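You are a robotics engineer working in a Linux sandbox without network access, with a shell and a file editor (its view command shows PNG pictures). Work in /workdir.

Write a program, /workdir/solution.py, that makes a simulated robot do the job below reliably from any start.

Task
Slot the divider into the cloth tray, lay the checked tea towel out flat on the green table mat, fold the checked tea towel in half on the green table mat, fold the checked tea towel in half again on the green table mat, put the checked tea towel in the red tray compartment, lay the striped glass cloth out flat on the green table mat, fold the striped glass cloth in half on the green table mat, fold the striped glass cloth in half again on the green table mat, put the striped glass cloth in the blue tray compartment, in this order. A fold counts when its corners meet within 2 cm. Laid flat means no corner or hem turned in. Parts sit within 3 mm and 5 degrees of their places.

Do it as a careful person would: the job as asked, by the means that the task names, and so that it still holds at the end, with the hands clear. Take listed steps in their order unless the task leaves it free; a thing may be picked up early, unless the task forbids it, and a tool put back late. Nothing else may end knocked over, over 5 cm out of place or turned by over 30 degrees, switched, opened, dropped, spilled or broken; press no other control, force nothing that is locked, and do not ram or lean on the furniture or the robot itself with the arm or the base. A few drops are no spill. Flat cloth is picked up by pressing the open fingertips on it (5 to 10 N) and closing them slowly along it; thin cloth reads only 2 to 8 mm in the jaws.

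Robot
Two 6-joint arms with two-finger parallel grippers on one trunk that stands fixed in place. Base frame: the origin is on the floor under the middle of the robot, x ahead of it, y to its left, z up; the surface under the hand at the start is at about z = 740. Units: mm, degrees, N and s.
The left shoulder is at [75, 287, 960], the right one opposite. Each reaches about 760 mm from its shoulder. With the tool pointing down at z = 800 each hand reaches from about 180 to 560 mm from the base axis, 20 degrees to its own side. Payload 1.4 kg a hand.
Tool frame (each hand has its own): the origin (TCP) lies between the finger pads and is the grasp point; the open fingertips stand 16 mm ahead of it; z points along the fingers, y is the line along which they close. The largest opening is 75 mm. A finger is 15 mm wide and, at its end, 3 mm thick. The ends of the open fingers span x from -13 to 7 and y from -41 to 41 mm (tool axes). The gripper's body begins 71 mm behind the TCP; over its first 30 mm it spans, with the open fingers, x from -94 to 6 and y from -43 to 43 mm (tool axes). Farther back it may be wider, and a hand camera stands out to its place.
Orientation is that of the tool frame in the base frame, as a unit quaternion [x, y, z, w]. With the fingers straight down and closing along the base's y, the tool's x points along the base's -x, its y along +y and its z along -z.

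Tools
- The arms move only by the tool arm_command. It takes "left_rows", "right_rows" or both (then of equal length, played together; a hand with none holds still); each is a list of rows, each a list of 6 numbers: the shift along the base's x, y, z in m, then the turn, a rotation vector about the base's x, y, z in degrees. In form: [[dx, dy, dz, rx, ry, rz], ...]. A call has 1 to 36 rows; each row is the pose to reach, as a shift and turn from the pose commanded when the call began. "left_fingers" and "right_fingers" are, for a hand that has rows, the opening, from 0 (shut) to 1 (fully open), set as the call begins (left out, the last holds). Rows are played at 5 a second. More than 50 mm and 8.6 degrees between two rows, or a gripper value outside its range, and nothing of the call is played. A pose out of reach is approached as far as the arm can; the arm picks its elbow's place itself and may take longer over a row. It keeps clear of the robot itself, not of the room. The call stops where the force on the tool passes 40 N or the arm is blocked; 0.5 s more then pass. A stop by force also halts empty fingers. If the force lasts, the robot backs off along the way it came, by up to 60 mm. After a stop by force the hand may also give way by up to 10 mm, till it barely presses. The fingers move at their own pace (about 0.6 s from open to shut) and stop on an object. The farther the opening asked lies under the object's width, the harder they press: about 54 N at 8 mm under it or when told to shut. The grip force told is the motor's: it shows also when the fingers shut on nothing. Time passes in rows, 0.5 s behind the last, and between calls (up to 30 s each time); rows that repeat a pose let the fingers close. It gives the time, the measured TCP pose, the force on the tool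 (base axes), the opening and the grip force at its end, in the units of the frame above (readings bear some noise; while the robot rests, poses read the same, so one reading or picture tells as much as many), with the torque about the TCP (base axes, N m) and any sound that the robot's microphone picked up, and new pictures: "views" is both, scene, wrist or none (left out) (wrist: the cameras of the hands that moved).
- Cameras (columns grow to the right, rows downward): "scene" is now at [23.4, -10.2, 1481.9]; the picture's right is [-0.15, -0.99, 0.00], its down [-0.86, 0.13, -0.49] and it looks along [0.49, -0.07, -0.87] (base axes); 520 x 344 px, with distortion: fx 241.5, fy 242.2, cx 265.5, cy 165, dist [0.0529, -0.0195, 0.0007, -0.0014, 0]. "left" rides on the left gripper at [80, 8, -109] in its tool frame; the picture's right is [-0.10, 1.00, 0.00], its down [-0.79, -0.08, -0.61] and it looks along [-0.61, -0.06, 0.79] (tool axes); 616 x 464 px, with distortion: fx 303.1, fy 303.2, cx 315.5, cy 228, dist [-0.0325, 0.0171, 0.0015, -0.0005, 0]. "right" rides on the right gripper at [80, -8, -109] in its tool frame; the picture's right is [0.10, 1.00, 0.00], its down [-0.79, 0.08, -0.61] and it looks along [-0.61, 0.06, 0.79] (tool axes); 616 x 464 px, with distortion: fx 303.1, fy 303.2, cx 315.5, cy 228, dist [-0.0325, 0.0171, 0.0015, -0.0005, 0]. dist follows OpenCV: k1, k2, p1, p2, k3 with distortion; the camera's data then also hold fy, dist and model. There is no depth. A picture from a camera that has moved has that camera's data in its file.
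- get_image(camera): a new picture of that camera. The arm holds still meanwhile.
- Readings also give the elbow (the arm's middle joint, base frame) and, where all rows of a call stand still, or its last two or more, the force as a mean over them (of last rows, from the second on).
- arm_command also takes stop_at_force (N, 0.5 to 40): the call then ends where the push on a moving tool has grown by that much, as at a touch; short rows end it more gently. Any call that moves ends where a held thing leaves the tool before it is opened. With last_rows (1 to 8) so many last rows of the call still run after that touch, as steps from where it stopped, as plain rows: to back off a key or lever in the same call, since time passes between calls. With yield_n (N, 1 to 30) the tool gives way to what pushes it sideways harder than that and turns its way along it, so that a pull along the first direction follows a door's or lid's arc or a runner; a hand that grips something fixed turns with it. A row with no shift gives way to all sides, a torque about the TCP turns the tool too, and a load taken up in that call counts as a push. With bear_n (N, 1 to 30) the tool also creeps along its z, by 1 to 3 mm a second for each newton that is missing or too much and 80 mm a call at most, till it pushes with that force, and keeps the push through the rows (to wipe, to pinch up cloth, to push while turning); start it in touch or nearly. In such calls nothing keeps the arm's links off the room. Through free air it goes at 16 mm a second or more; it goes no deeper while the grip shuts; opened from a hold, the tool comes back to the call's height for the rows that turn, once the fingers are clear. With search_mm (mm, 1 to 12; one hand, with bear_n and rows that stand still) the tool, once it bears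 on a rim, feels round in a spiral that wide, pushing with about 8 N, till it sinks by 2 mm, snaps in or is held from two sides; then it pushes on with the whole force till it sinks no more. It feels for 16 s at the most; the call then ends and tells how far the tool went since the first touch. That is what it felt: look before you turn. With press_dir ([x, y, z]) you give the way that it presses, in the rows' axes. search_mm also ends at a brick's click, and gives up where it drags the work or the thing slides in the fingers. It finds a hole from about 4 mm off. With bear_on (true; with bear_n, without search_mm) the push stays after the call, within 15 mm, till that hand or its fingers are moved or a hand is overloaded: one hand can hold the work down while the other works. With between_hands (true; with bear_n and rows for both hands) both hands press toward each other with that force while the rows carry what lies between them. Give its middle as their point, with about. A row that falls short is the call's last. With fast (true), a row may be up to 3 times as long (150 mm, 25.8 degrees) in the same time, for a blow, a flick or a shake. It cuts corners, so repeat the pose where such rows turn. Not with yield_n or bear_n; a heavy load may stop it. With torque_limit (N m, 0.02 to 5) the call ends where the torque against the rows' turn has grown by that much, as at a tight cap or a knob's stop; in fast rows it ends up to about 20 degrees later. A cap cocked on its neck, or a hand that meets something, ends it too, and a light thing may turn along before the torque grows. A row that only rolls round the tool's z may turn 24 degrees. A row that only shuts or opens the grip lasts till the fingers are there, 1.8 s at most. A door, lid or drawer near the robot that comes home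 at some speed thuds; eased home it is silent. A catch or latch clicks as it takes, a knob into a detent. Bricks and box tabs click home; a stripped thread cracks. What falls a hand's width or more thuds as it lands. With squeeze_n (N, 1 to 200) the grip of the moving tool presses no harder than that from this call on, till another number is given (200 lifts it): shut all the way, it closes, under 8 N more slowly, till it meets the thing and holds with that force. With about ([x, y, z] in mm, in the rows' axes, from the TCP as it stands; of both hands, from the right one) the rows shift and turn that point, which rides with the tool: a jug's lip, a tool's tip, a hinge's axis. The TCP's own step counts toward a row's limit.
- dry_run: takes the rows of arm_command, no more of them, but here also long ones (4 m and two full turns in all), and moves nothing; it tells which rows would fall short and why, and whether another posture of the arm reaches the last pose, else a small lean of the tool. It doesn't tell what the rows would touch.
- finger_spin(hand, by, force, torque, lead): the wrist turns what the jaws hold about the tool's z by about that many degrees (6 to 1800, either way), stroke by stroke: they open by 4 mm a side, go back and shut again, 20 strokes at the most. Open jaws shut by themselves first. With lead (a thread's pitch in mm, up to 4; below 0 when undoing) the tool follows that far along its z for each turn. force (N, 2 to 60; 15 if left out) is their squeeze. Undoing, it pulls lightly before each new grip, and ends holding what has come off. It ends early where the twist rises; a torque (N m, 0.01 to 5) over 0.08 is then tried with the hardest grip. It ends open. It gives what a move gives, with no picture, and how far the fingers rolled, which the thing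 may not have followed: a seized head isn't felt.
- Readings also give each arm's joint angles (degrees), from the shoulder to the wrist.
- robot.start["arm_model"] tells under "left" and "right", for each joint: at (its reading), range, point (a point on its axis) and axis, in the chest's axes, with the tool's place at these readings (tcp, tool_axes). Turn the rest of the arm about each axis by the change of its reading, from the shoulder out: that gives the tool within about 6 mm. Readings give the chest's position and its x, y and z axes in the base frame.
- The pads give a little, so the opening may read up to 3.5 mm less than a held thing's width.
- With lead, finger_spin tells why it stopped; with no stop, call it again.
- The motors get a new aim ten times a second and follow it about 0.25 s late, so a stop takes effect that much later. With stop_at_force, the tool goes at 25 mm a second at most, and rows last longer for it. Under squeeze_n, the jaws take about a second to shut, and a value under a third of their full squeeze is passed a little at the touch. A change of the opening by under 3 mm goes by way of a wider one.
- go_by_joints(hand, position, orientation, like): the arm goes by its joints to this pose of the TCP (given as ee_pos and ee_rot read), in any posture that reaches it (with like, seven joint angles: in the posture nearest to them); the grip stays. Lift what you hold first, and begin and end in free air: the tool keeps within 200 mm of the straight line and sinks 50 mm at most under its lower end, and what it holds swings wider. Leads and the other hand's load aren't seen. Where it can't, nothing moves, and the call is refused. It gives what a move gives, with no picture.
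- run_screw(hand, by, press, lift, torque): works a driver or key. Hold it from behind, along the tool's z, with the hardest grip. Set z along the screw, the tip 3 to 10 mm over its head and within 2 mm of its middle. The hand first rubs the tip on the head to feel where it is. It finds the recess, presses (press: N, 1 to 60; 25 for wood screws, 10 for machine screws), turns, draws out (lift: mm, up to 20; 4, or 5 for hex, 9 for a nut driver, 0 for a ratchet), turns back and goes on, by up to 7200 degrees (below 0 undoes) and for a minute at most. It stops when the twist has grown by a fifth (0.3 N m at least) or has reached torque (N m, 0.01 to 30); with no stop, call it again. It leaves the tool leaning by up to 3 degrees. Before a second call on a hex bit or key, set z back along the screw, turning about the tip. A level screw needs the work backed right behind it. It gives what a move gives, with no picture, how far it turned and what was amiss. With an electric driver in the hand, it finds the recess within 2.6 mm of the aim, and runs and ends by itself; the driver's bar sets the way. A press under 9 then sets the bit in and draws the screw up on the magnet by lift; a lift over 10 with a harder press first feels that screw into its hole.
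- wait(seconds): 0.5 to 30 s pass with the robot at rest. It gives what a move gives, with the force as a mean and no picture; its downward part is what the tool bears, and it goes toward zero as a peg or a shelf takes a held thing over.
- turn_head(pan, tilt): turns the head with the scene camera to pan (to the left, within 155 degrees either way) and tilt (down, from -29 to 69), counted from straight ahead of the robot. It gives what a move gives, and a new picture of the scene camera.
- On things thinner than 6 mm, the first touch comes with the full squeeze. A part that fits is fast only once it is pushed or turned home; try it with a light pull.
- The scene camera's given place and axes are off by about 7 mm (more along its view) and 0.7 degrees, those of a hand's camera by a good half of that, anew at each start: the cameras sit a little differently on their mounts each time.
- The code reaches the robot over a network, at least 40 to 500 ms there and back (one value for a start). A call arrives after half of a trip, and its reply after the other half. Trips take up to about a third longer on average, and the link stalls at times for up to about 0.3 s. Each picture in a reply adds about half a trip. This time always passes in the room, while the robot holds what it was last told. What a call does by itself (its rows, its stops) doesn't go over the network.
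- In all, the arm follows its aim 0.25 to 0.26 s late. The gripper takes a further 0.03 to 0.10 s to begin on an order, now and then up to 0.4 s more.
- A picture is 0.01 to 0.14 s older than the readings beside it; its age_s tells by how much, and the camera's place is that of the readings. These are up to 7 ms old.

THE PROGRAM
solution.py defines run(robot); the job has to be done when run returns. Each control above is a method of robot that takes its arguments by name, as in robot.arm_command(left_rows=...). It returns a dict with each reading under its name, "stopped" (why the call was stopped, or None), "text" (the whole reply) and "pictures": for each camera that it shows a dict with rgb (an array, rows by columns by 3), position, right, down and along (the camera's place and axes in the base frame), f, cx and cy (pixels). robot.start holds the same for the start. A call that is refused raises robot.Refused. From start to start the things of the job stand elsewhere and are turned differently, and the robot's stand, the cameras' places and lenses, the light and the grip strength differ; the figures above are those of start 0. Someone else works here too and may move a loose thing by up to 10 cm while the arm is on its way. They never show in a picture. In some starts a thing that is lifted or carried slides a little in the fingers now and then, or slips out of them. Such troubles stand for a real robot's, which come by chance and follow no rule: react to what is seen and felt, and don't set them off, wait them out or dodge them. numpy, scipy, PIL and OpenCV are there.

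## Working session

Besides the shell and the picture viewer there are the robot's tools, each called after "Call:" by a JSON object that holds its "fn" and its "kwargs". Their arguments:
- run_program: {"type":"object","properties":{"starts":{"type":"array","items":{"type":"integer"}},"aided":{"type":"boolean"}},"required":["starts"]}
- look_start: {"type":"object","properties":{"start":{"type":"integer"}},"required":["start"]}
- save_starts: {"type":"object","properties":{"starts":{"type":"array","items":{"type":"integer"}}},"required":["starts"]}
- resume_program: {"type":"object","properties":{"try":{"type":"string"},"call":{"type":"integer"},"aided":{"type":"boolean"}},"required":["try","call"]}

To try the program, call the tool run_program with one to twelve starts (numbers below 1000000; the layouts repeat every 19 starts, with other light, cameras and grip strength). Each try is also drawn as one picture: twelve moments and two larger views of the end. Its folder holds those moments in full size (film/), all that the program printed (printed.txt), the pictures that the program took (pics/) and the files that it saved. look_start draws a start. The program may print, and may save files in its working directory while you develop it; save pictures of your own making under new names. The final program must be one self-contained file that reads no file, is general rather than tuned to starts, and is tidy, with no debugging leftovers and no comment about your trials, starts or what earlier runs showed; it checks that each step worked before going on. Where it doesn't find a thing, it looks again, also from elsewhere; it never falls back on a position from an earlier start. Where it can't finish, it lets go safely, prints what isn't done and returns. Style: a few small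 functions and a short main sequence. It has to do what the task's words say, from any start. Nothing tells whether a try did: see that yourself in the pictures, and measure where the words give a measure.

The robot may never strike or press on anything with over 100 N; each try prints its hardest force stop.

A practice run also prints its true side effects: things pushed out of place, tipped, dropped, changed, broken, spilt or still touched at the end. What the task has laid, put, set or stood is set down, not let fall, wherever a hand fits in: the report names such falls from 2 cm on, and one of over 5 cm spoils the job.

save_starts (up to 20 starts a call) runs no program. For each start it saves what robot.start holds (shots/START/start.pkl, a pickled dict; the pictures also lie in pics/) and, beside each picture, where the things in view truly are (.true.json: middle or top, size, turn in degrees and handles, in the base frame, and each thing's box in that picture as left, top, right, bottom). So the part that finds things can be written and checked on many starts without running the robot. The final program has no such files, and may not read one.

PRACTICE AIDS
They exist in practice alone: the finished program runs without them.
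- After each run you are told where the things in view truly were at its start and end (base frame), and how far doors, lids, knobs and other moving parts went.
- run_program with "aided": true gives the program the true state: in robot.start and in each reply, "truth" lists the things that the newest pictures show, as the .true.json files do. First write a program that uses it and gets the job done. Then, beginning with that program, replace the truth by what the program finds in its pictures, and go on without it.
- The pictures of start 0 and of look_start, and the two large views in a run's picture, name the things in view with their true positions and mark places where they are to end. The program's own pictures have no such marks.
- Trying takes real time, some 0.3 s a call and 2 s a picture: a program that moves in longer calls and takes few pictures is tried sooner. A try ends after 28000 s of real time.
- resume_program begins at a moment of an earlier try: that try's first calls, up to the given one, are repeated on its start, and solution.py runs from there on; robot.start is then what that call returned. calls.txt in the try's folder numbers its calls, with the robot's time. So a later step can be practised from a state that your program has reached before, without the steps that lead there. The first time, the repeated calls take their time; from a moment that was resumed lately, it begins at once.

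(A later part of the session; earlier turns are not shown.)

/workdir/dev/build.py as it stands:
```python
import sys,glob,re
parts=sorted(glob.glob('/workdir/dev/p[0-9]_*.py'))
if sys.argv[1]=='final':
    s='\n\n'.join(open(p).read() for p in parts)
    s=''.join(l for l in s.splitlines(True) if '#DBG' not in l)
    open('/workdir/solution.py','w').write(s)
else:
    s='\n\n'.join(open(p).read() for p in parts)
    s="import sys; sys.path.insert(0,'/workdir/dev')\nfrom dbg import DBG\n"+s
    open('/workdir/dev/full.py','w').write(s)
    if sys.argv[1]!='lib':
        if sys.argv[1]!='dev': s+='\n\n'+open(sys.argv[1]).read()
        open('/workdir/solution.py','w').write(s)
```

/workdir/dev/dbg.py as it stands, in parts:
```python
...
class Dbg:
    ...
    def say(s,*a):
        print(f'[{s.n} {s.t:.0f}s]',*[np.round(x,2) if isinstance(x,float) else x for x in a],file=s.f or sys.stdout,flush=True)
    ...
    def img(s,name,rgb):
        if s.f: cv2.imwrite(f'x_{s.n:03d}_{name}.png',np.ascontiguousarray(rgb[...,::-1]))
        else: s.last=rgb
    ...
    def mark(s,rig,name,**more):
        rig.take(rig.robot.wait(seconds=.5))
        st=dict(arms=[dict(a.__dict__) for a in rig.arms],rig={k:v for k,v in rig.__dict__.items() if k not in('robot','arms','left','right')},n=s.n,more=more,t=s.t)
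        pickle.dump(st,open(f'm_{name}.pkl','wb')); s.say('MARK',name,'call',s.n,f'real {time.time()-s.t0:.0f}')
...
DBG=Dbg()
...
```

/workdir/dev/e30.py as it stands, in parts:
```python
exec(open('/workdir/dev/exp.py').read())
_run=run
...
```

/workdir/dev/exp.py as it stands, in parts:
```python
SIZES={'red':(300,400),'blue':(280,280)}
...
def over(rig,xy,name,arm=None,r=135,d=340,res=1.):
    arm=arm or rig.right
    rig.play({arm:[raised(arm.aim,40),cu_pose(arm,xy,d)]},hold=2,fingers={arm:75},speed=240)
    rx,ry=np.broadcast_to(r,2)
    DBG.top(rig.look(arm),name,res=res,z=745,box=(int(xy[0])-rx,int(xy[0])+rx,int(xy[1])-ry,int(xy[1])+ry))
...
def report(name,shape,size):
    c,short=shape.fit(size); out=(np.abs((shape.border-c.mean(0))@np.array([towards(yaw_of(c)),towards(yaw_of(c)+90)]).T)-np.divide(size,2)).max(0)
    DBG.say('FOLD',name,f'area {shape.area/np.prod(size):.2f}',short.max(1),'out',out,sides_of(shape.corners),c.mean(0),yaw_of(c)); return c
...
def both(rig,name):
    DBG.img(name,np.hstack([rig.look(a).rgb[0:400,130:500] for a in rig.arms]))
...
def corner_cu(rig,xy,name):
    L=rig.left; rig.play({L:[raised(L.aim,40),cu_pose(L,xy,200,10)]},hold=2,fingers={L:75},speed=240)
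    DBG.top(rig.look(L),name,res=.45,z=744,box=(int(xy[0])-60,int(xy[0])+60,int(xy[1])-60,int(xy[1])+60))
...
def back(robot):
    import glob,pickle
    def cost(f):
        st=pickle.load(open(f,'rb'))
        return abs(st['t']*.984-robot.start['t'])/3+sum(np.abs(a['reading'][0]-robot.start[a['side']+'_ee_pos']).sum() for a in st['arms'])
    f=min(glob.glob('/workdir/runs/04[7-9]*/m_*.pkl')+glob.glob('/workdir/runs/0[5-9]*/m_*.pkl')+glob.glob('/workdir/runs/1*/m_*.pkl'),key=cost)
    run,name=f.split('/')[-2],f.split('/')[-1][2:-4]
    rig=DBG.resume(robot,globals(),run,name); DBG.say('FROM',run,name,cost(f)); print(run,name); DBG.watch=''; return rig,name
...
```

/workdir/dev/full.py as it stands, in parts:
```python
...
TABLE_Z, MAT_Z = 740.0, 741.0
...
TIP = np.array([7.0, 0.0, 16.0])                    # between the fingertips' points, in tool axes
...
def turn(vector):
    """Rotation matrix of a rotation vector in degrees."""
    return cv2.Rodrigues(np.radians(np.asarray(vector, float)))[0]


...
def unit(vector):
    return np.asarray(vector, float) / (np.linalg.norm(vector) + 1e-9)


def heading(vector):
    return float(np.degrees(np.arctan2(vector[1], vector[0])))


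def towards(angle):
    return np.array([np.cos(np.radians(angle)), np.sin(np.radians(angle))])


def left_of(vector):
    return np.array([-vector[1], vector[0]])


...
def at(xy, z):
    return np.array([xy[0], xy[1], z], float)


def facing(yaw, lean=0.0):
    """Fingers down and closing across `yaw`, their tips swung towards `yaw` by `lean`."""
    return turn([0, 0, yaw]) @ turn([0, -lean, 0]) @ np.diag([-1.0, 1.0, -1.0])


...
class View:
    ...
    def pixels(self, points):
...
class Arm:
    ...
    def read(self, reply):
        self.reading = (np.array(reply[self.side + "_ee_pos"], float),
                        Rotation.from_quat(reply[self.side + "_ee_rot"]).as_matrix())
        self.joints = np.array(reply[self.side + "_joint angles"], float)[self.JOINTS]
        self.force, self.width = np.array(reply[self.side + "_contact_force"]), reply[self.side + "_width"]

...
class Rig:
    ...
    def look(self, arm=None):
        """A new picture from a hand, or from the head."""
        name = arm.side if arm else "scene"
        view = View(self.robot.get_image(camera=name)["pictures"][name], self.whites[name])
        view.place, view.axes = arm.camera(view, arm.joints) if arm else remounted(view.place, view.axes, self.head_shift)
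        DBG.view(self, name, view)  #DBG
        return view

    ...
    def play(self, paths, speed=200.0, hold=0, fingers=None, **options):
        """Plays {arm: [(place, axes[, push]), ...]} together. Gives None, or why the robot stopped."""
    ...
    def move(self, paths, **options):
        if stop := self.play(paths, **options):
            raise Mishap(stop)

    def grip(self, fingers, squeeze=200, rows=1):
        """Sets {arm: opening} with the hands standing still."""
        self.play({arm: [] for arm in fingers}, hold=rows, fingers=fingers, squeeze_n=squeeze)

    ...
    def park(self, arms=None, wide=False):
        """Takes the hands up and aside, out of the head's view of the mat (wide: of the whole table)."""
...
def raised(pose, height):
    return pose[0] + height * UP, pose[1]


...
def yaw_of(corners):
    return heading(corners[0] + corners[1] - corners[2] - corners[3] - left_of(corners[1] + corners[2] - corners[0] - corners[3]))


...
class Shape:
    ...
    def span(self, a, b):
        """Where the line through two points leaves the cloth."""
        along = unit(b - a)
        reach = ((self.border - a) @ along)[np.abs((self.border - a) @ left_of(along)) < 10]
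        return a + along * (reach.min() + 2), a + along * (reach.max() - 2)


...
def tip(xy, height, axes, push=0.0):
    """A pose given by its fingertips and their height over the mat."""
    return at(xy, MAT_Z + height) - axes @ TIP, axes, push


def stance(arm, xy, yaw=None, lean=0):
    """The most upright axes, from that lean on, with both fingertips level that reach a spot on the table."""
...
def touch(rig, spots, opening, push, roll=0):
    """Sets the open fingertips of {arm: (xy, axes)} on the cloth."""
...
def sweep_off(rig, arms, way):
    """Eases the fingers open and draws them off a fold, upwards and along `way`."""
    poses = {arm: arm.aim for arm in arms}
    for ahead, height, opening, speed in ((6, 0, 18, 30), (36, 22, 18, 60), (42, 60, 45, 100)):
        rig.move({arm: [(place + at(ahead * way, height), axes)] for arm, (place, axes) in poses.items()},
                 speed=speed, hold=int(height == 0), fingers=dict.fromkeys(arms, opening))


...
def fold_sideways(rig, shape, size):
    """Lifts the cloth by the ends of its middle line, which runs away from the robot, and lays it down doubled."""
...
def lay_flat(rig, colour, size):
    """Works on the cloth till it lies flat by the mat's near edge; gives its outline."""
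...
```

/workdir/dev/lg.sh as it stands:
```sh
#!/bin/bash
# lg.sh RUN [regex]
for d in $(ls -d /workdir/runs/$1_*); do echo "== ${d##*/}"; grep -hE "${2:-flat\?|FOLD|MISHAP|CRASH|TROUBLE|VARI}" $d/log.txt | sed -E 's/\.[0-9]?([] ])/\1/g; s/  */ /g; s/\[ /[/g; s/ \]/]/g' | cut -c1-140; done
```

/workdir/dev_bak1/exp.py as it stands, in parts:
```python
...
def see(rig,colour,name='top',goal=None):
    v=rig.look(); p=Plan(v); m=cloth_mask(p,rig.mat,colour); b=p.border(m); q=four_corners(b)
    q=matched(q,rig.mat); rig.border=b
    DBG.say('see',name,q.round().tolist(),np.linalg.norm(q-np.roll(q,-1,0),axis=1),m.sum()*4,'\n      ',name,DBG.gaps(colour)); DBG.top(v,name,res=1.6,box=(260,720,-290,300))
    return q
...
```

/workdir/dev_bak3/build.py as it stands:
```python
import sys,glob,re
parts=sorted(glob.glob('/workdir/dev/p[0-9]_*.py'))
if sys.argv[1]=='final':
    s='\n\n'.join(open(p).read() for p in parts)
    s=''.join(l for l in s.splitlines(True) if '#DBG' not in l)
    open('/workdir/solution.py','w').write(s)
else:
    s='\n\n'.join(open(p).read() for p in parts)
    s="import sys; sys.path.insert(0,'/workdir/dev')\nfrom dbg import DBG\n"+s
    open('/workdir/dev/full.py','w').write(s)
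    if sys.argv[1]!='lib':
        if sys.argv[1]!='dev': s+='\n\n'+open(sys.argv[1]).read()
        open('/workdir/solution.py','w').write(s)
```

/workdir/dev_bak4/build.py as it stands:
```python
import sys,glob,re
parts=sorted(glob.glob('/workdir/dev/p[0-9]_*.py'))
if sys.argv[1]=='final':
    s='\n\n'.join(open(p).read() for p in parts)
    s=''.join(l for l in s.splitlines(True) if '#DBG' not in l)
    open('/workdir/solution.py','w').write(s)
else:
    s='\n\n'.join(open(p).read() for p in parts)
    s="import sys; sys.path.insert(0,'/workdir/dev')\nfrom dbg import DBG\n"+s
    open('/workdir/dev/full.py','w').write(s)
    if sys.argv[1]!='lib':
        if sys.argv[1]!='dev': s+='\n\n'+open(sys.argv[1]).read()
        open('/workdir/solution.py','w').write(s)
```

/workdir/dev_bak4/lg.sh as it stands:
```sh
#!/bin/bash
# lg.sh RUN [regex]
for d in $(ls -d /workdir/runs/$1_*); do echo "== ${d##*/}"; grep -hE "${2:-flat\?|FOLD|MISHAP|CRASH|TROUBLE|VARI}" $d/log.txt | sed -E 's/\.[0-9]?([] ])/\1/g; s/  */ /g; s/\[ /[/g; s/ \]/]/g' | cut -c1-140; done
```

```bash
cd /workdir; dev/lg.sh 060 'FOLD|MISHAP|CRASH|TROUBLE|VARI|EDGE|PINCH2' | sed 's/array//g'; PER=2 python3 dev/rows.py 060 'half|quarter|put' 0.62
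```

```text
== 060_start165
[0 0s] VARIANT 11
[126 209s] FOLD half area 0.99 [3 14 12 5] out [6 6] [206 281 203 300] [489 -65] -0.36
[135 232s] PINCH2 [4.1, 3] [([-1.9, 2]), ([-1.8, 0])] [([486.9, 0]), ([485 , -140])]
[147 252s] FOLD quarter area 1.05 [4 10 10 9] out [5 10] [208 144 183 151] [416 -68] 0.27
[173 299s] EDGE 2.9
[215 390s] FOLD half area 1.04 [5 1 7 7] out [5 5] [147 280 143 265] [469 -46] 5.37
[224 412s] PINCH2 [7.5, 3] [([-3.9, 0]), ([-0.1, 0])] [([463.9, 7]), ([470.7, -98])]
[236 433s] FOLD quarter area 1.20 [2 1 4 4] out [17 14] [148 138 141 145] [412 -53] 2.4
[262 477s] EDGE 3.4
== 060_start166
[0 0s] VARIANT 9
[72 121s] MISHAP insert_divider the divider does not go down
[122 219s] TROUBLE the divider is not to be seen
== 060_start167
[0 0s] VARIANT 8
[119 199s] FOLD half area 1.08 [0 3 3 3] out [12 7] [207 302 206 296] [477 -53] 0.08
[128 221s] PINCH2 [4.8, 5] [([-4., 2]), ([-4.6, -0])] [([477 , 24]), ([474.9, -130])]
[140 241s] FOLD quarter area 1.15 [0 4 4 -1] out [11 13] [200 162 199 167] [414 -50] -1.59
[166 295s] EDGE 2.8
[228 430s] FOLD half area 1.08 [0 6 6 1] out [10 7] [148 274 142 270] [473 -48] 1.6
[237 453s] PINCH2 [4.9, 3] [([-1.6, 1]), ([-1.9, -0])] [([473.3, 10]), ([470.3, -100])]
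[249 474s] FOLD quarter area 1.19 [6 0 6 6] out [6 19] [171 140 141 127] [404 -50] -3.49
[268 510s] EDGE 3.0
== 060_start168
[0 0s] VARIANT 1
[153 294s] FOLD half area 1.06 [2 8 8 1] out [11 6] [206 308 199 306] [481 -48] 1.62
[162 318s] PINCH2 [3.8, 3] [([-0.8, 1]), ([-4.8, -1])] [([478.9, 28]), ([480 , -124])]
[174 340s] FOLD quarter area 1.13 [2 2 3 3] out [8 15] [214 153 194 149] [417 -48] 0.93
[200 392s] EDGE 3.5
[256 523s] FOLD half area 1.05 [3 3 6 6] out [7 6] [147 273 143 265] [468 -29] 6.22
[265 548s] PINCH2 [3.3, 3] [([-2.5, 1]), ([0.7, 0])] [([462.6, 25]), ([471 , -80])]
[277 571s] FOLD quarter area 1.10 [4 3 11 11] out [6 11] [158 139 140 128] [387 -49] -5.52
[296 606s] EDGE 3.6
== 060_start169
[0 0s] VARIANT 3
[126 265s] FOLD half area 1.05 [4 1 1 4] out [9 6] [205 302 217 299] [472 -60] 1.28
[135 292s] PINCH2 [8.0, 4] [([-3.2, -0]), ([-2 , -1])] [([470 , 16]), ([471.1, -136])]
[147 319s] FOLD quarter area 1.18 [8 7 2 0] out [17 17] [210 139 195 160] [414 -58] 3.47
[173 379s] EDGE 3.0
[215 487s] FOLD half area 1.04 [2 4 5 5] out [4 5] [143 272 144 269] [462 -45] 1.8
[224 514s] PINCH2 [4.0, 3] [([-0.8, -0]), ([-0.3, 0])] [([459.1, 9]), ([460.8, -96])]
[236 540s] FOLD quarter area 1.09 [4 4 11 11] out [7 9] [144 140 134 139] [405 -47] 1.16
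[255 580s] EDGE 3.7
== 060_start170
[0 0s] VARIANT 0
[119 211s] FOLD half area 1.07 [2 4 4 2] out [12 7] [203 303 206 294] [487 -45] -0.08
[128 234s] PINCH2 [3.5, 6] [([-7.3, 3]), ([-3.9, -1])] [([486.1, 34]), ([483.9, -120])]
[140 256s] FOLD quarter area 1.14 [-1 2 5 5] out [12 6] [198 168 184 164] [429 -43] -1.29
[166 310s] EDGE 3.2
[225 437s] MISHAP hang out of reach
[333 663s] FOLD half area 1.08 [0 4 6 6] out [10 5] [148 280 138 267] [474 -51] 2.64
[342 686s] PINCH2 [8.0, 3] [([-3.7, 1]), ([-3.3, -2])] [([471.9, 3]), ([475.1, -104])]
[354 710s] FOLD quarter area 1.18 [4 1 5 5] out [9 14] [138 142 141 150] [416 -56] 2.28
[373 749s] EDGE 2.9
== 060_start171
[0 0s] VARIANT 10
[126 208s] FOLD half area 1.06 [1 4 4 2] out [12 5] [206 308 207 300] [492 -65] 1.64
[135 230s] PINCH2 [9.3, 4] [([-3.1, 2]), ([-3.7, -0])] [([487.9, 12]), ([491.1, -142])]
[147 250s] FOLD quarter area 1.22 [6 6 12 12] out [37 13] [227 154 186 163] [413 -88] -10.9
[173 302s] EDGE 8.5
[215 392s] FOLD half area 1.06 [4 2 2 4] out [9 7] [158 277 146 270] [474 -39] 2.09
[224 415s] PINCH2 [3.7, 3] [([-2.4, 0]), ([-1.6, -1])] [([473.6, 16]), ([469.1, -92])]
[236 436s] FOLD quarter area 1.15 [2 2 12 12] out [7 18] [151 132 141 131] [412 -39] -3.96
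[255 472s] EDGE 3.3
== 060_start172
[0 0s] VARIANT 6
[119 204s] FOLD half area 1.06 [11 11 9 4] out [16 5] [186 331 193 298] [484 -48] 0.78
[128 227s] PINCH2 [3.4, 4] [([-3.9, 1]), ([-3.1, -1])] [([482.7, 30]), ([485 , -120])]
[140 248s] FOLD quarter area 1.13 [11 11 7 4] out [14 6] [182 169 193 160] [421 -53] -0.8
[166 299s] EDGE 3.1
[208 391s] FOLD half area 1.06 [3 5 5 3] out [7 6] [148 279 143 278] [466 -30] 2.98
[217 415s] PINCH2 [3.5, 3] [([0.7, 0]), ([-3.9, -0])] [([463.1, 25]), ([466 , -81])]
[229 436s] FOLD quarter area 1.13 [6 4 10 10] out [6 14] [170 139 131 131] [412 -39] -0.26
[248 471s] EDGE 3.3
== 060_start173
[0 0s] VARIANT 5
[119 205s] FOLD half area 1.05 [6 3 3 6] out [13 6] [204 303 209 293] [484 -64] -0.49
[128 227s] PINCH2 [3.7, 3] [([0.6, 0]), ([-4.9, -2])] [([485 , 12]), ([479.7, -140])]
[140 247s] FOLD quarter area 1.14 [2 2 4 4] out [11 17] [214 152 194 150] [416 -61] -2.82
[166 296s] EDGE 2.9
[208 388s] FOLD half area 1.06 [1 3 4 4] out [7 6] [147 279 150 269] [461 -54] 2.54
[217 410s] PINCH2 [3.8, 3] [([2 , -1]), ([-5.3, -2])] [([460., 2]), ([460.1, -104])]
[229 432s] FOLD quarter area 1.17 [4 6 7 7] out [8 17] [149 123 136 147] [407 -54] -0.97
[248 463s] EDGE 2.9
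== 060_start174
[0 0s] VARIANT 4
[63 80s] MISHAP insert_divider stopped in row 1 (right hand): the held thing left the tool; the commanded pose is now the measured one
[135 236s] FOLD half area 1.05 [2 5 5 5] out [11 6] [206 304 200 289] [481 -52] -1.55
[144 260s] PINCH2 [3.0, 3] [([-5.9, 1]), ([-4 , -1])] [([484.4, 26]), ([475.8, -126])]
[156 282s] FOLD quarter area 1.13 [4 4 8 8] out [12 17] [204 148 198 156] [427 -50] -4.1
[182 338s] EDGE 3.2
[224 434s] FOLD half area 1.06 [4 6 6 4] out [8 6] [145 270 143 278] [469 -42] 2.8
[233 458s] PINCH2 [3.3, 3] [([0.2, 0]), ([-1.7, -0])] [([467 , 13]), ([468.1, -94])]
[245 480s] FOLD quarter area 1.21 [6 3 9 9] out [15 20] [181 141 140 117] [417 -49] -3.66
[264 518s] EDGE 2.9
== 060_start175
[0 0s] VARIANT 7
[63 72s] MISHAP insert_divider stopped in row 2 (right hand): the held thing left the tool; the commanded pose is now the measured one
[155 264s] FOLD half area 1.05 [4 5 5 2] out [11 5] [202 292 202 298] [478 -43] 1.99
[164 286s] PINCH2 [3.6, 3] [([-3.8, 2]), ([-3.3, -0])] [([475.4, 36]), ([476.6, -118])]
[176 307s] FOLD quarter area 1.08 [5 9 9 6] out [10 6] [188 150 185 157] [422 -46] -0.06
[202 355s] EDGE 2.7
[244 446s] FOLD half area 1.04 [2 3 8 8] out [5 5] [148 281 143 258] [468 -31] 4.8
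[253 469s] PINCH2 [4.2, 3] [([-3.2, 1]), ([-2.5, -0])] [([462.9, 23]), ([470.1, -83])]
[265 490s] FOLD quarter area 1.08 [3 3 16 16] out [5 13] [142 144 130 128] [410 -38] 3.67
[284 521s] EDGE 3.3
== 060_start176
[0 0s] VARIANT 2
[135 238s] FOLD half area 1.08 [1 5 5 2] out [12 6] [208 303 206 292] [482 -56] 0.21
[144 262s] PINCH2 [9.2, 6] [([-1.1, 0]), ([-2.1, -0])] [([481.1, 24]), ([480., -132])]
[156 283s] FOLD quarter area 1.37 [12 -6 13 13] out [46 29] [210 157 190 157] [434 -71] 6.8
[182 335s] EDGE 3.8
[224 431s] FOLD half area 1.07 [3 4 4 3] out [9 8] [146 276 143 279] [470 -37] 3.9
[233 454s] PINCH2 [3.7, 3] [([-1.8, 2]), ([-1.9, 0])] [([467.9, 19]), ([470.4, -88])]
[245 476s] FOLD quarter area 1.06 [4 3 13 13] out [1 10] [146 139 136 129] [406 -41] -0.14
[264 512s] EDGE 2.9
(1848, 1116)
```

View /workdir/v.png

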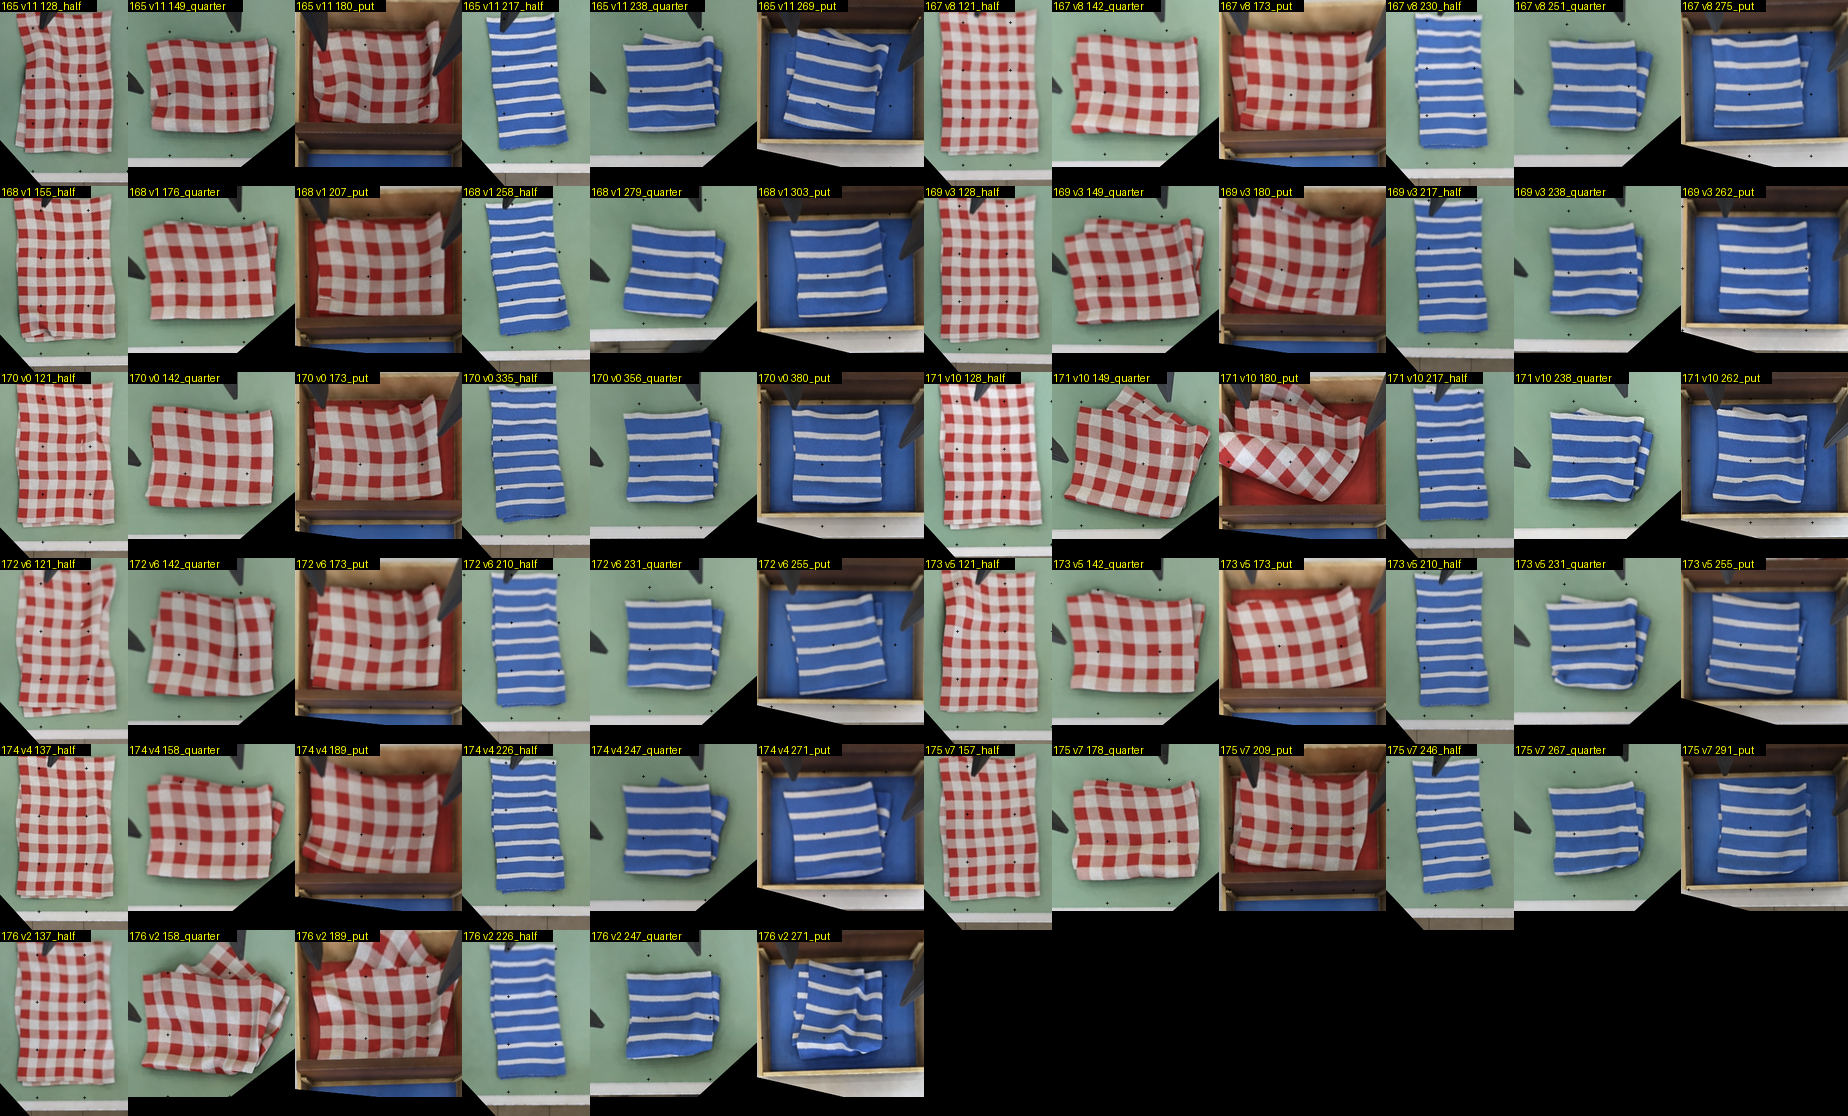

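```bash
cd /workdir; for d in runs/060_*; do echo -n "${d: -3} "; grep -E 'PINCH2|TENT' $d/log.txt | sed -E 's/.*PINCH2 (\[[^]]*\]).*/P\1/; s/.*TENT.*(\[[^]]*\])$/T\1/' | tr '\n' ' '; echo; done; PER=1 python3 dev/rows.py 060 'tent|corner' 0.72 165,167,168,169,170,171
```

```text
165 P[4.1, 3.7] T[4.1, 3.2] P[7.5, 3.3] T[3.2, 3.3] 
166 
167 P[4.8, 5.1] T[4.5, 3.4] P[4.9, 3.5] T[3.6, 3.4] 
168 P[3.8, 3.4] T[3.8, 3.4] P[3.3, 3.4] T[3.3, 3.4] 
169 P[8.0, 4.8] T[7.6, 4.7] P[4.0, 3.6] T[4.0, 3.6] 
170 P[3.5, 6.6] T[3.5, 3.1] P[8.0, 3.5] T[7.9, 3.5] 
171 P[9.3, 4.7] T[9.2, 4.4] P[3.7, 3.4] T[3.7, 3.4] 
172 P[3.4, 4.3] T[3.4, 3.7] P[3.5, 3.7] T[3.5, 3.7] 
173 P[3.7, 3.3] T[3.7, 3.3] P[3.8, 3.1] T[4.1, 3.1] 
174 P[3.0, 3.4] T[3.0, 3.4] P[3.3, 3.6] T[3.3, 3.6] 
175 P[3.6, 3.0] T[3.6, 3.0] P[4.2, 3.6] T[4.2, 3.6] 
176 P[9.2, 6.3] T[9.1, 5.7] P[3.7, 3.4] T[3.7, 3.4] 
(1498, 1152)
```

View /workdir/v.png

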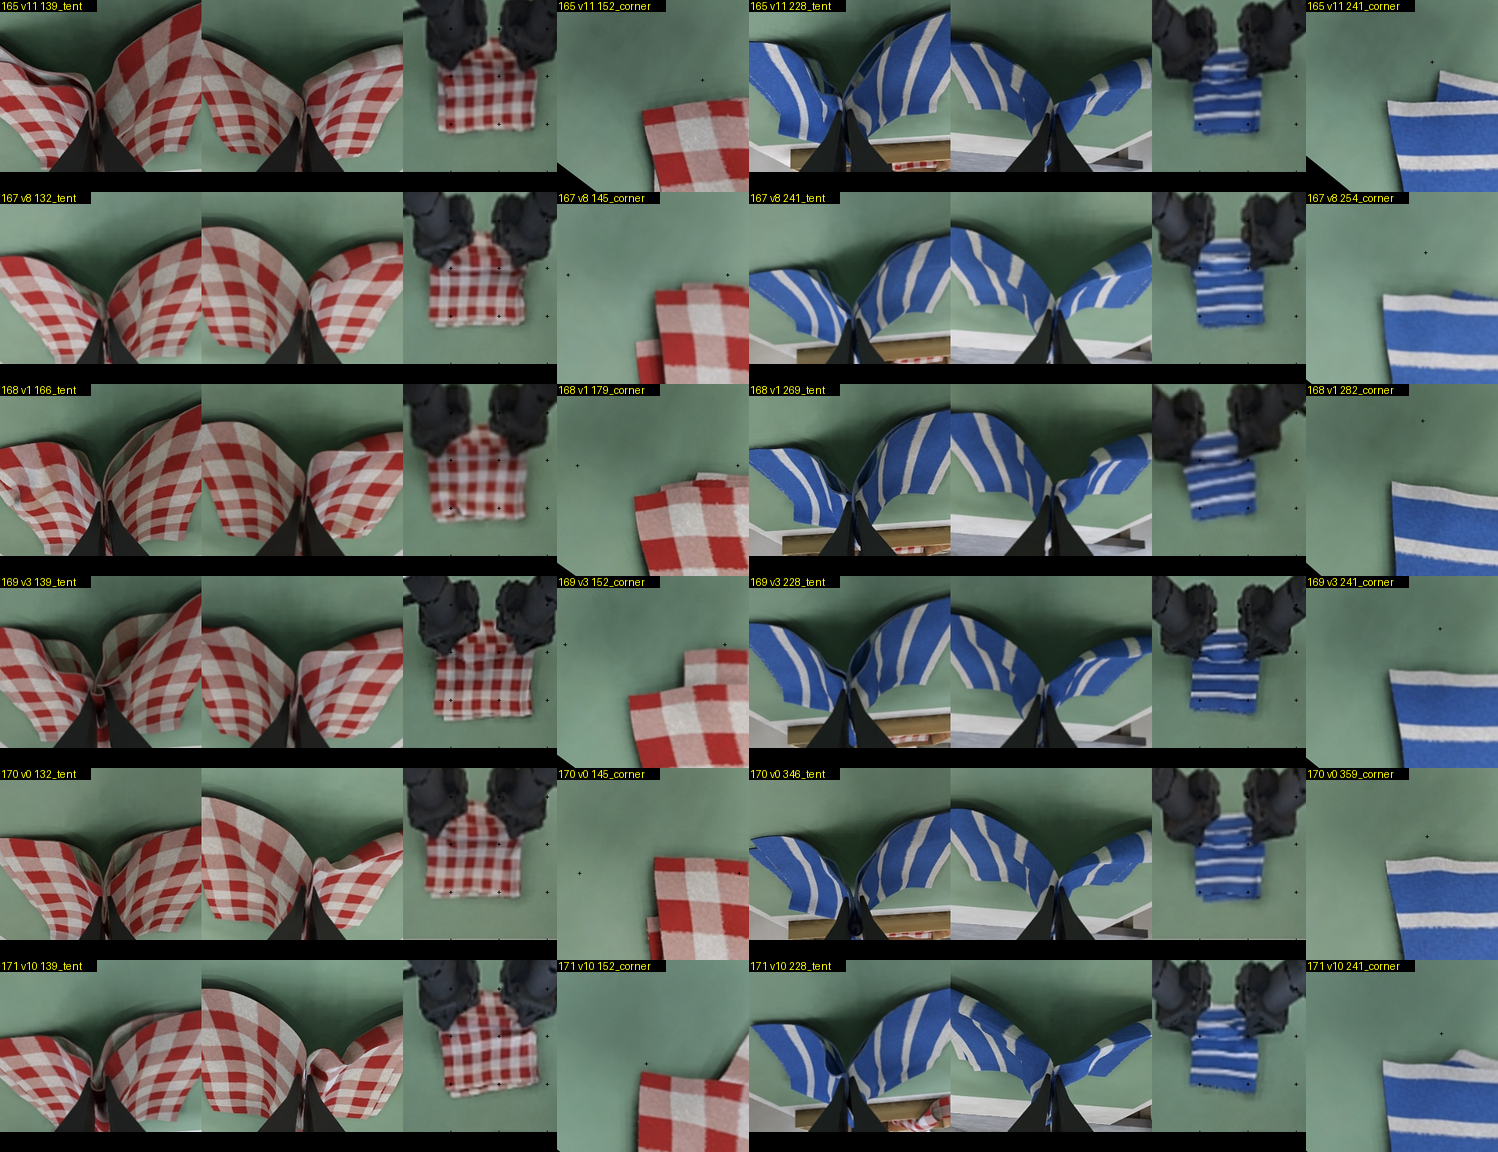

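```bash
cd /workdir; python3 - <<'E'
import glob,cv2,numpy as np
rows=[]
for d in sorted(glob.glob('runs/060_*')):
    h,q,c=[sorted(glob.glob(f'{d}/x_*_{n}.png')) for n in('hang2','quarter','corner')]
    if not h: continue
    cells=[]
    for k in (0,1):
        a=cv2.imread(h[k]); a=a[40:250,50:290]; b=cv2.imread(q[k])[30:240,5:265]; e=cv2.resize(cv2.imread(c[k]),(210,210),interpolation=cv2.INTER_AREA)
        cv2.putText(b,d[-3:],(2,12),0,.5,(0,0,0)); cells+=[a,b,e]
    rows.append(np.hstack(cells))
cv2.imwrite('v1.png',np.vstack(rows[:6])); cv2.imwrite('v2.png',np.vstack(rows[6:]))
E
```

```text
(no output)
```

View /workdir/v1.png

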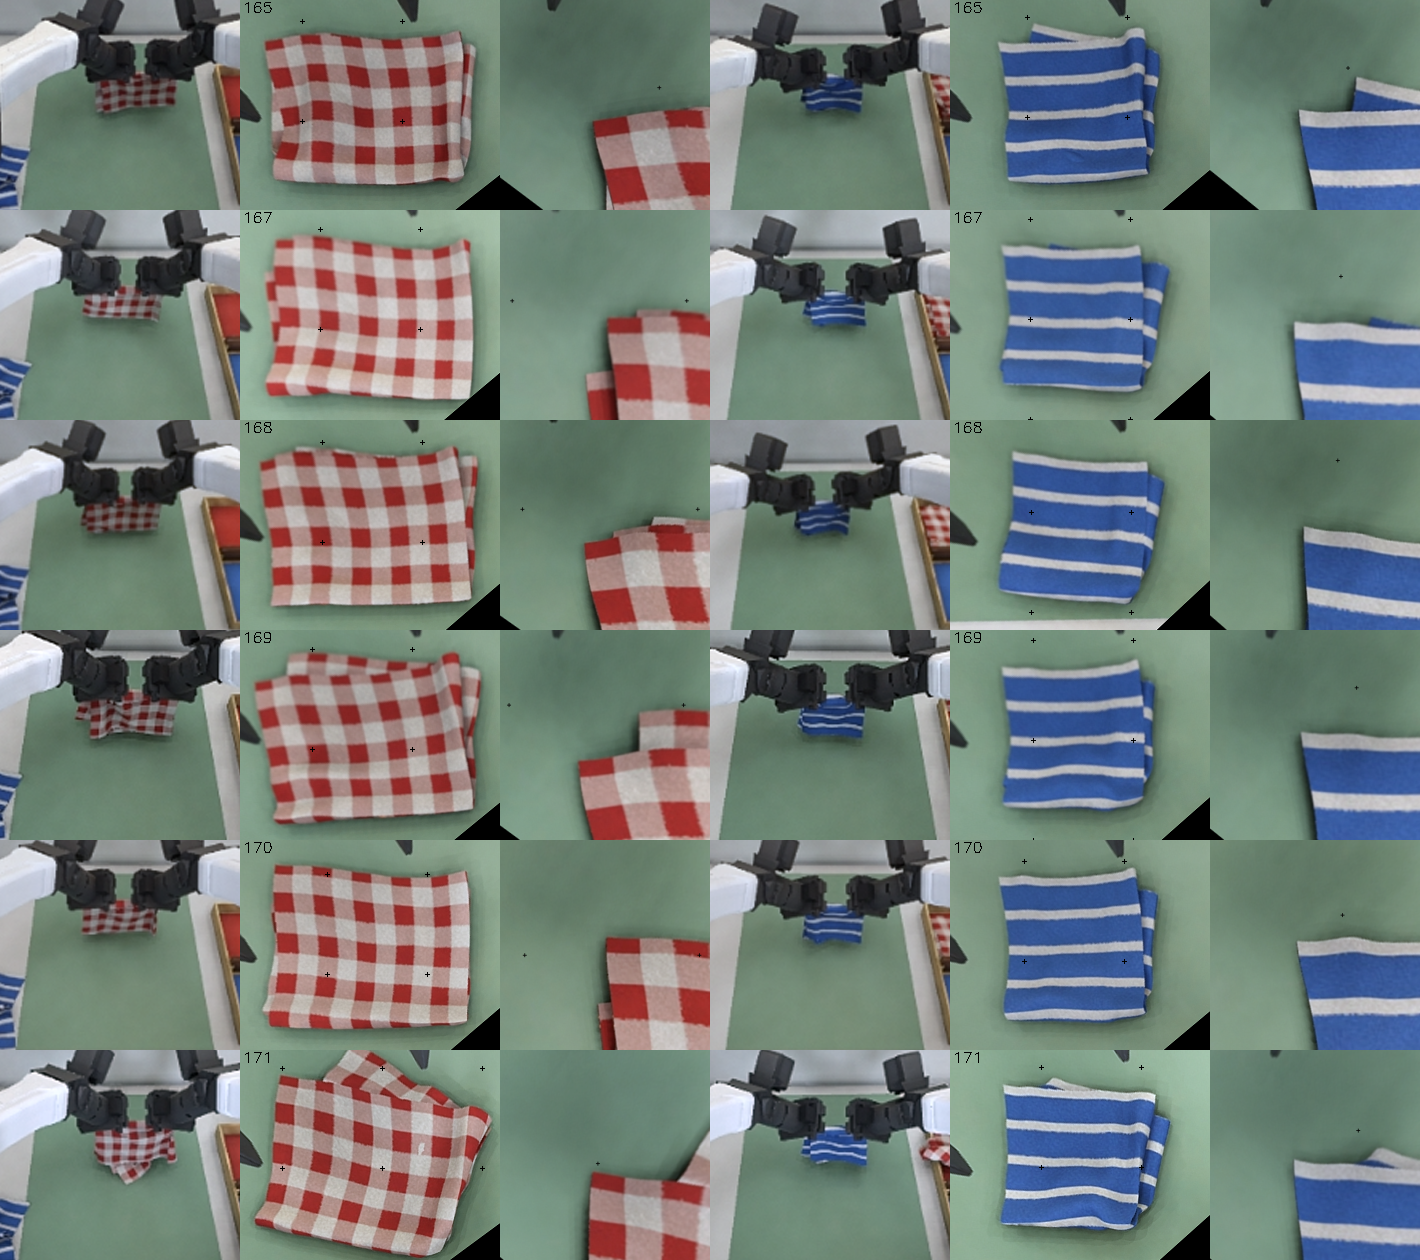

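View /workdir/v2.png

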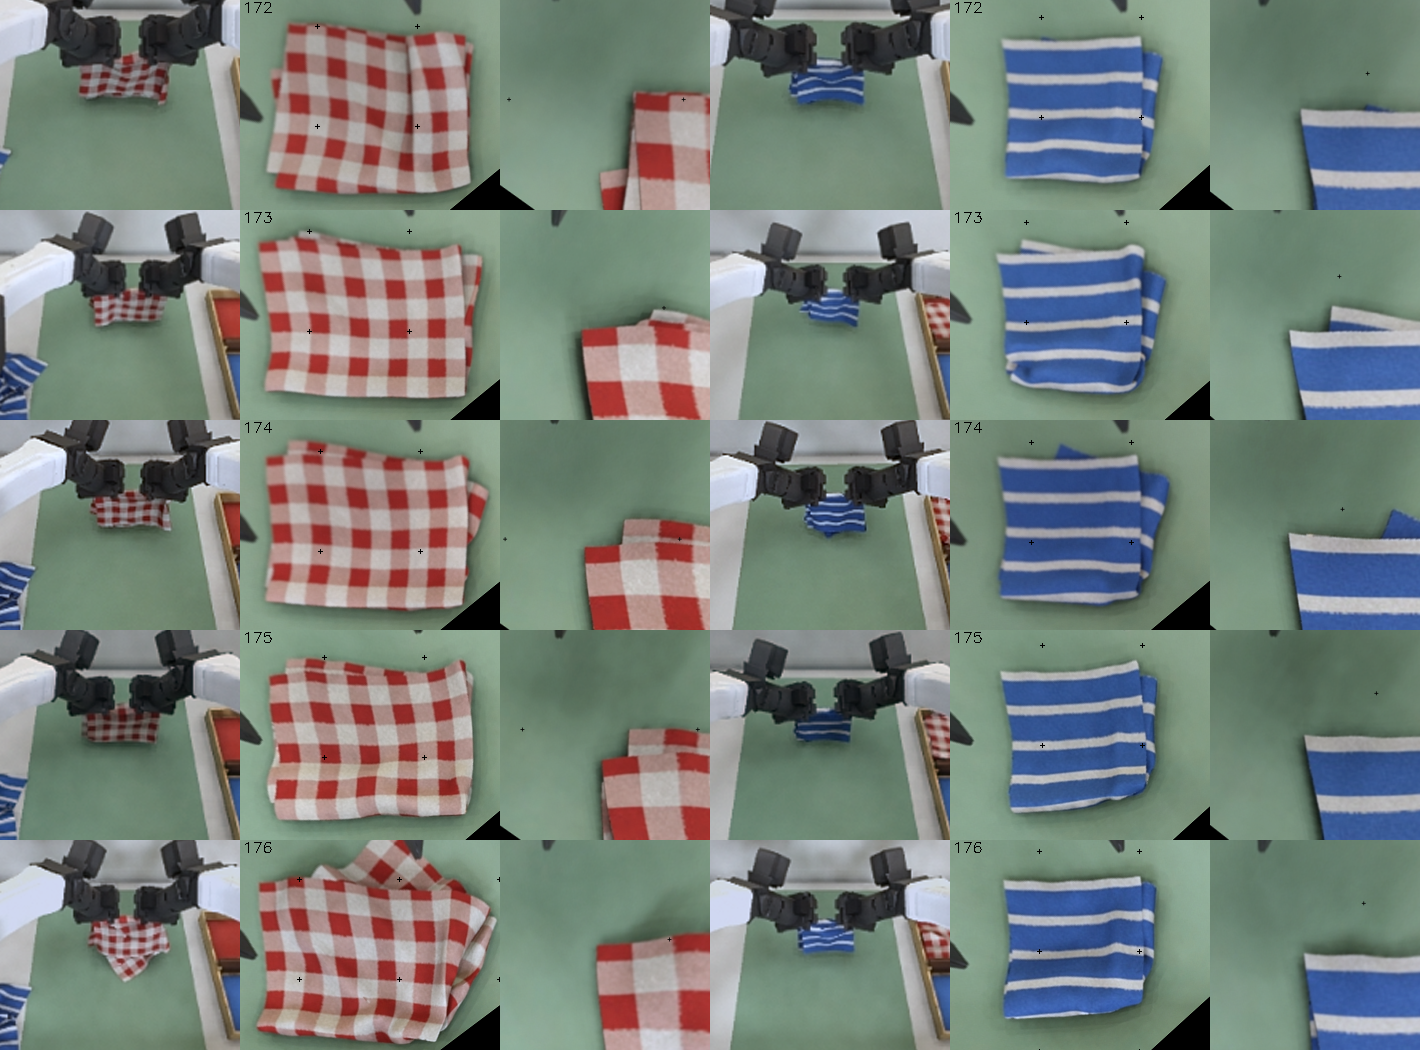

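```bash
cd /workdir; cat >> dev/exp.py <<'E'
def edges(rig,spots,opening=52,outside=12,T=1.8,push=7,name='',pics=True,lag=4,cap=10,step=8):
    # spots {arm:(edge,out,axes)}
    inner=opening-outside; ims={a:[] for a in spots}; zs={a:[] for a in spots}
    def ax(a,w): e,out,base=spots[a]; return turn(min(cap,np.degrees(T/w))*at(left_of(out),0))@base
    def pic():
        if pics:
            for a in spots: ims[a].append(rig.look(a).rgb[70:260,215:415])
    def note():
        for arm,(e,out,_) in spots.items():
            p,a=arm.pose; t=sorted([(p+a@(TIP+[0,s*arm.width/2,0])) for s in (1,-1)],key=lambda q:q[:2]@out); zs[arm].append(f'{arm.width:.0f}:{t[0][2]-741:.1f}/{t[1][2]-741:.1f}@{(e-t[0][:2])@out:.0f}')
    touch(rig,{a:(e-(inner-opening/2)*out,ax(a,opening)) for a,(e,out,_) in spots.items()},opening,push); note(); pic()
    ws=np.arange(opening-step,9,-step)
    for k,w in enumerate(ws):
        rig.play({a:[tip(e-(inner+lag-w/2)*out,2,ax(a,w),push)] for a,(e,out,_) in spots.items()},hold=1,fingers=dict.fromkeys(spots,w),squeeze_n=200); note()
        if k==len(ws)//2: pic()
    rig.grip(dict.fromkeys(spots,0),squeeze=50); pic(); note()
    held={a:(e-(inner-4)*out,base) for a,(e,out,base) in spots.items()}
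    rig.move({a:[tip(xy,15,b),tip(xy-8*spots[a][1],45,b)] for a,(xy,b) in held.items()},speed=90,hold=1); pic()
    if pics: DBG.img('edge'+name,np.hstack([i for a in spots for i in ims[a]]))
    for a in spots: DBG.say('EDGE',name,a.side,*zs[a],a.width)
    return held
def near_spots(rig,shape,size,inset=22,lean=None):
    c=shape.corners; a=towards(yaw_of(c)); spots={}; ends={}
    l,r=shape.span(c[2]+30*a,c[3]+30*a); fl,fr=shape.span(c[1]-30*a,c[0]-30*a)
    for arm,n,f in zip(rig.arms,(l,r),(fl,fr)):
        n,f=[p-arm.sign*inset*left_of(a) for p in (n,f)]; e0,e1=shape.span(n,f)
        spots[arm]=(e0-2*a,-a,stance(arm,e0+15*a,heading(a)-arm.sign*90,lean or (24 if size[1]>180 else 38))); ends[arm]=e1+2*a
    return spots,ends,a
def flip(rig,spots,ends,held,a,short=0):
    def path(arm,steps):
        xy,b=held[arm]; depth=np.linalg.norm(xy-spots[arm][0]); goal=ends[arm]-(depth+short)*a; r=np.linalg.norm(goal-xy)/2
        return [tip(xy+(goal-xy)*s,h0+h*r,b) for s,h,h0 in steps]
    rig.move({arm:path(arm,[(.2,.55,0),(.5,.88,0),(.8,.5,0),(.97,0,20),(1,0,9)]) for arm in held},speed=90,hold=1)
    both(rig,'landed')
    sweep_off(rig,held,a)
def side_cu(rig,xy,name):
    L=rig.left; ax=facing(-62,24); cam=ax@L.mount[1]
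    place=at(xy,MAT_Z)-cam@unit([0,-0.42,1])*170-ax@L.mount[0]; place[2]=max(place[2],790)
    rig.play({L:[raised(L.aim,40),(place+[0,0,40],ax),(place,ax)]},hold=2,fingers={L:75},speed=240)
    v=rig.look(L); u,w=v.pixels(at(xy,745))[0].astype(int); u=np.clip(u,130,480); w=np.clip(w,70,390); DBG.img(name,cv2.resize(v.rgb[w-70:w+70,u-130:u+130],None,fx=2,fy=2,interpolation=cv2.INTER_CUBIC))
E
cat > dev/e31.py <<'E'
exec(open('/workdir/dev/exp.py').read())
@guarded
def run(robot):
    rig,name=back(robot); colour='red'; size=SIZES[colour]
    for a in rig.arms: a.read(robot.start); a.told,a.aim,a.push,a.adrift=a.reading,a.pose,0.,True
    shape=lay_flat(rig,colour,size); fold_sideways(rig,shape,size); size=np.multiply(size,(1,.5))
    shape=see(rig,colour); goal=report('half',shape,size); DBG.mark(rig,'halfred')
    for n,k in enumerate((dict(),dict(opening=42,T=2.5,push=10),dict(opening=64,T=1.5))):
        spots,ends,a=near_spots(rig,shape,size); held=edges(rig,spots,name=str(n),**k)
        rig.move({arm:[tip(xy+2*a,8,b)] for arm,(xy,b) in held.items()},speed=60,hold=1); sweep_off(rig,held,-a)
        shape=see(rig,colour); goal=report('half',shape,size); over(rig,goal.mean(0)-[25,0],'half',rig.left,(195,135),450,1.3); rig.park()
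    spots,ends,a=near_spots(rig,shape,size); held=edges(rig,spots,name='f'); flip(rig,spots,ends,held,a)
    shape=see(rig,colour); q=report('quarter',shape,size*(.5,1)); over(rig,q.mean(0),'quarter'); rig.park(); corner_cu(rig,q[1],'corner')
E
python3 dev/build.py dev/e31.py
```

```text
(no output)
```

Call:
{"fn": "resume_program", "kwargs": {"try": "047_start137", "call": 107}}

```text
start 137: the program ran to its end; ended at 424 s after 142 calls; force stops 0; side effects: none; picture: runs/061_start137/film.png
truly, at the start (base frame, mm): cloth tray middle [499.0, -427.0, 760.0], turned -89.0 degrees; tray divider middle [570.0, -261.0, 766.0], turned -1.0 degrees; checked tea towel middle [607.0, 301.0, 754.0]; green table mat top [575.0, -30.0, 741.0], turned -90.0 degrees; red tray compartment top [597.0, -425.0, 746.0], turned -89.0 degrees; striped glass cloth middle [398.0, 305.0, 750.0]; blue tray compartment top [401.0, -428.0, 746.0], turned -89.0 degrees; lemon curd jar middle [385.0, -660.0, 766.0], turned -90.0 degrees; plum jam jar middle [375.0, -755.0, 766.0], turned -90.0 degrees; shortbread box middle [505.0, -660.0, 756.0], turned 3.0 degrees; fudge box middle [490.0, -750.0, 755.0], turned -4.0 degrees
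truly, at the end (base frame, mm): cloth tray middle [499.0, -427.0, 760.0], turned -89.0 degrees; tray divider middle [498.0, -426.0, 772.0], turned -89.0 degrees; checked tea towel middle [541.0, -48.0, 747.0]; green table mat top [575.0, -30.0, 741.0], turned -90.0 degrees; red tray compartment top [597.0, -425.0, 746.0], turned -89.0 degrees; striped glass cloth middle [399.0, 304.0, 750.0]; blue tray compartment top [401.0, -428.0, 746.0], turned -89.0 degrees; lemon curd jar middle [385.0, -660.0, 766.0], turned -90.0 degrees; shortbread box middle [505.0, -660.0, 756.0], turned 3.0 degrees
047_start137 flatred
```

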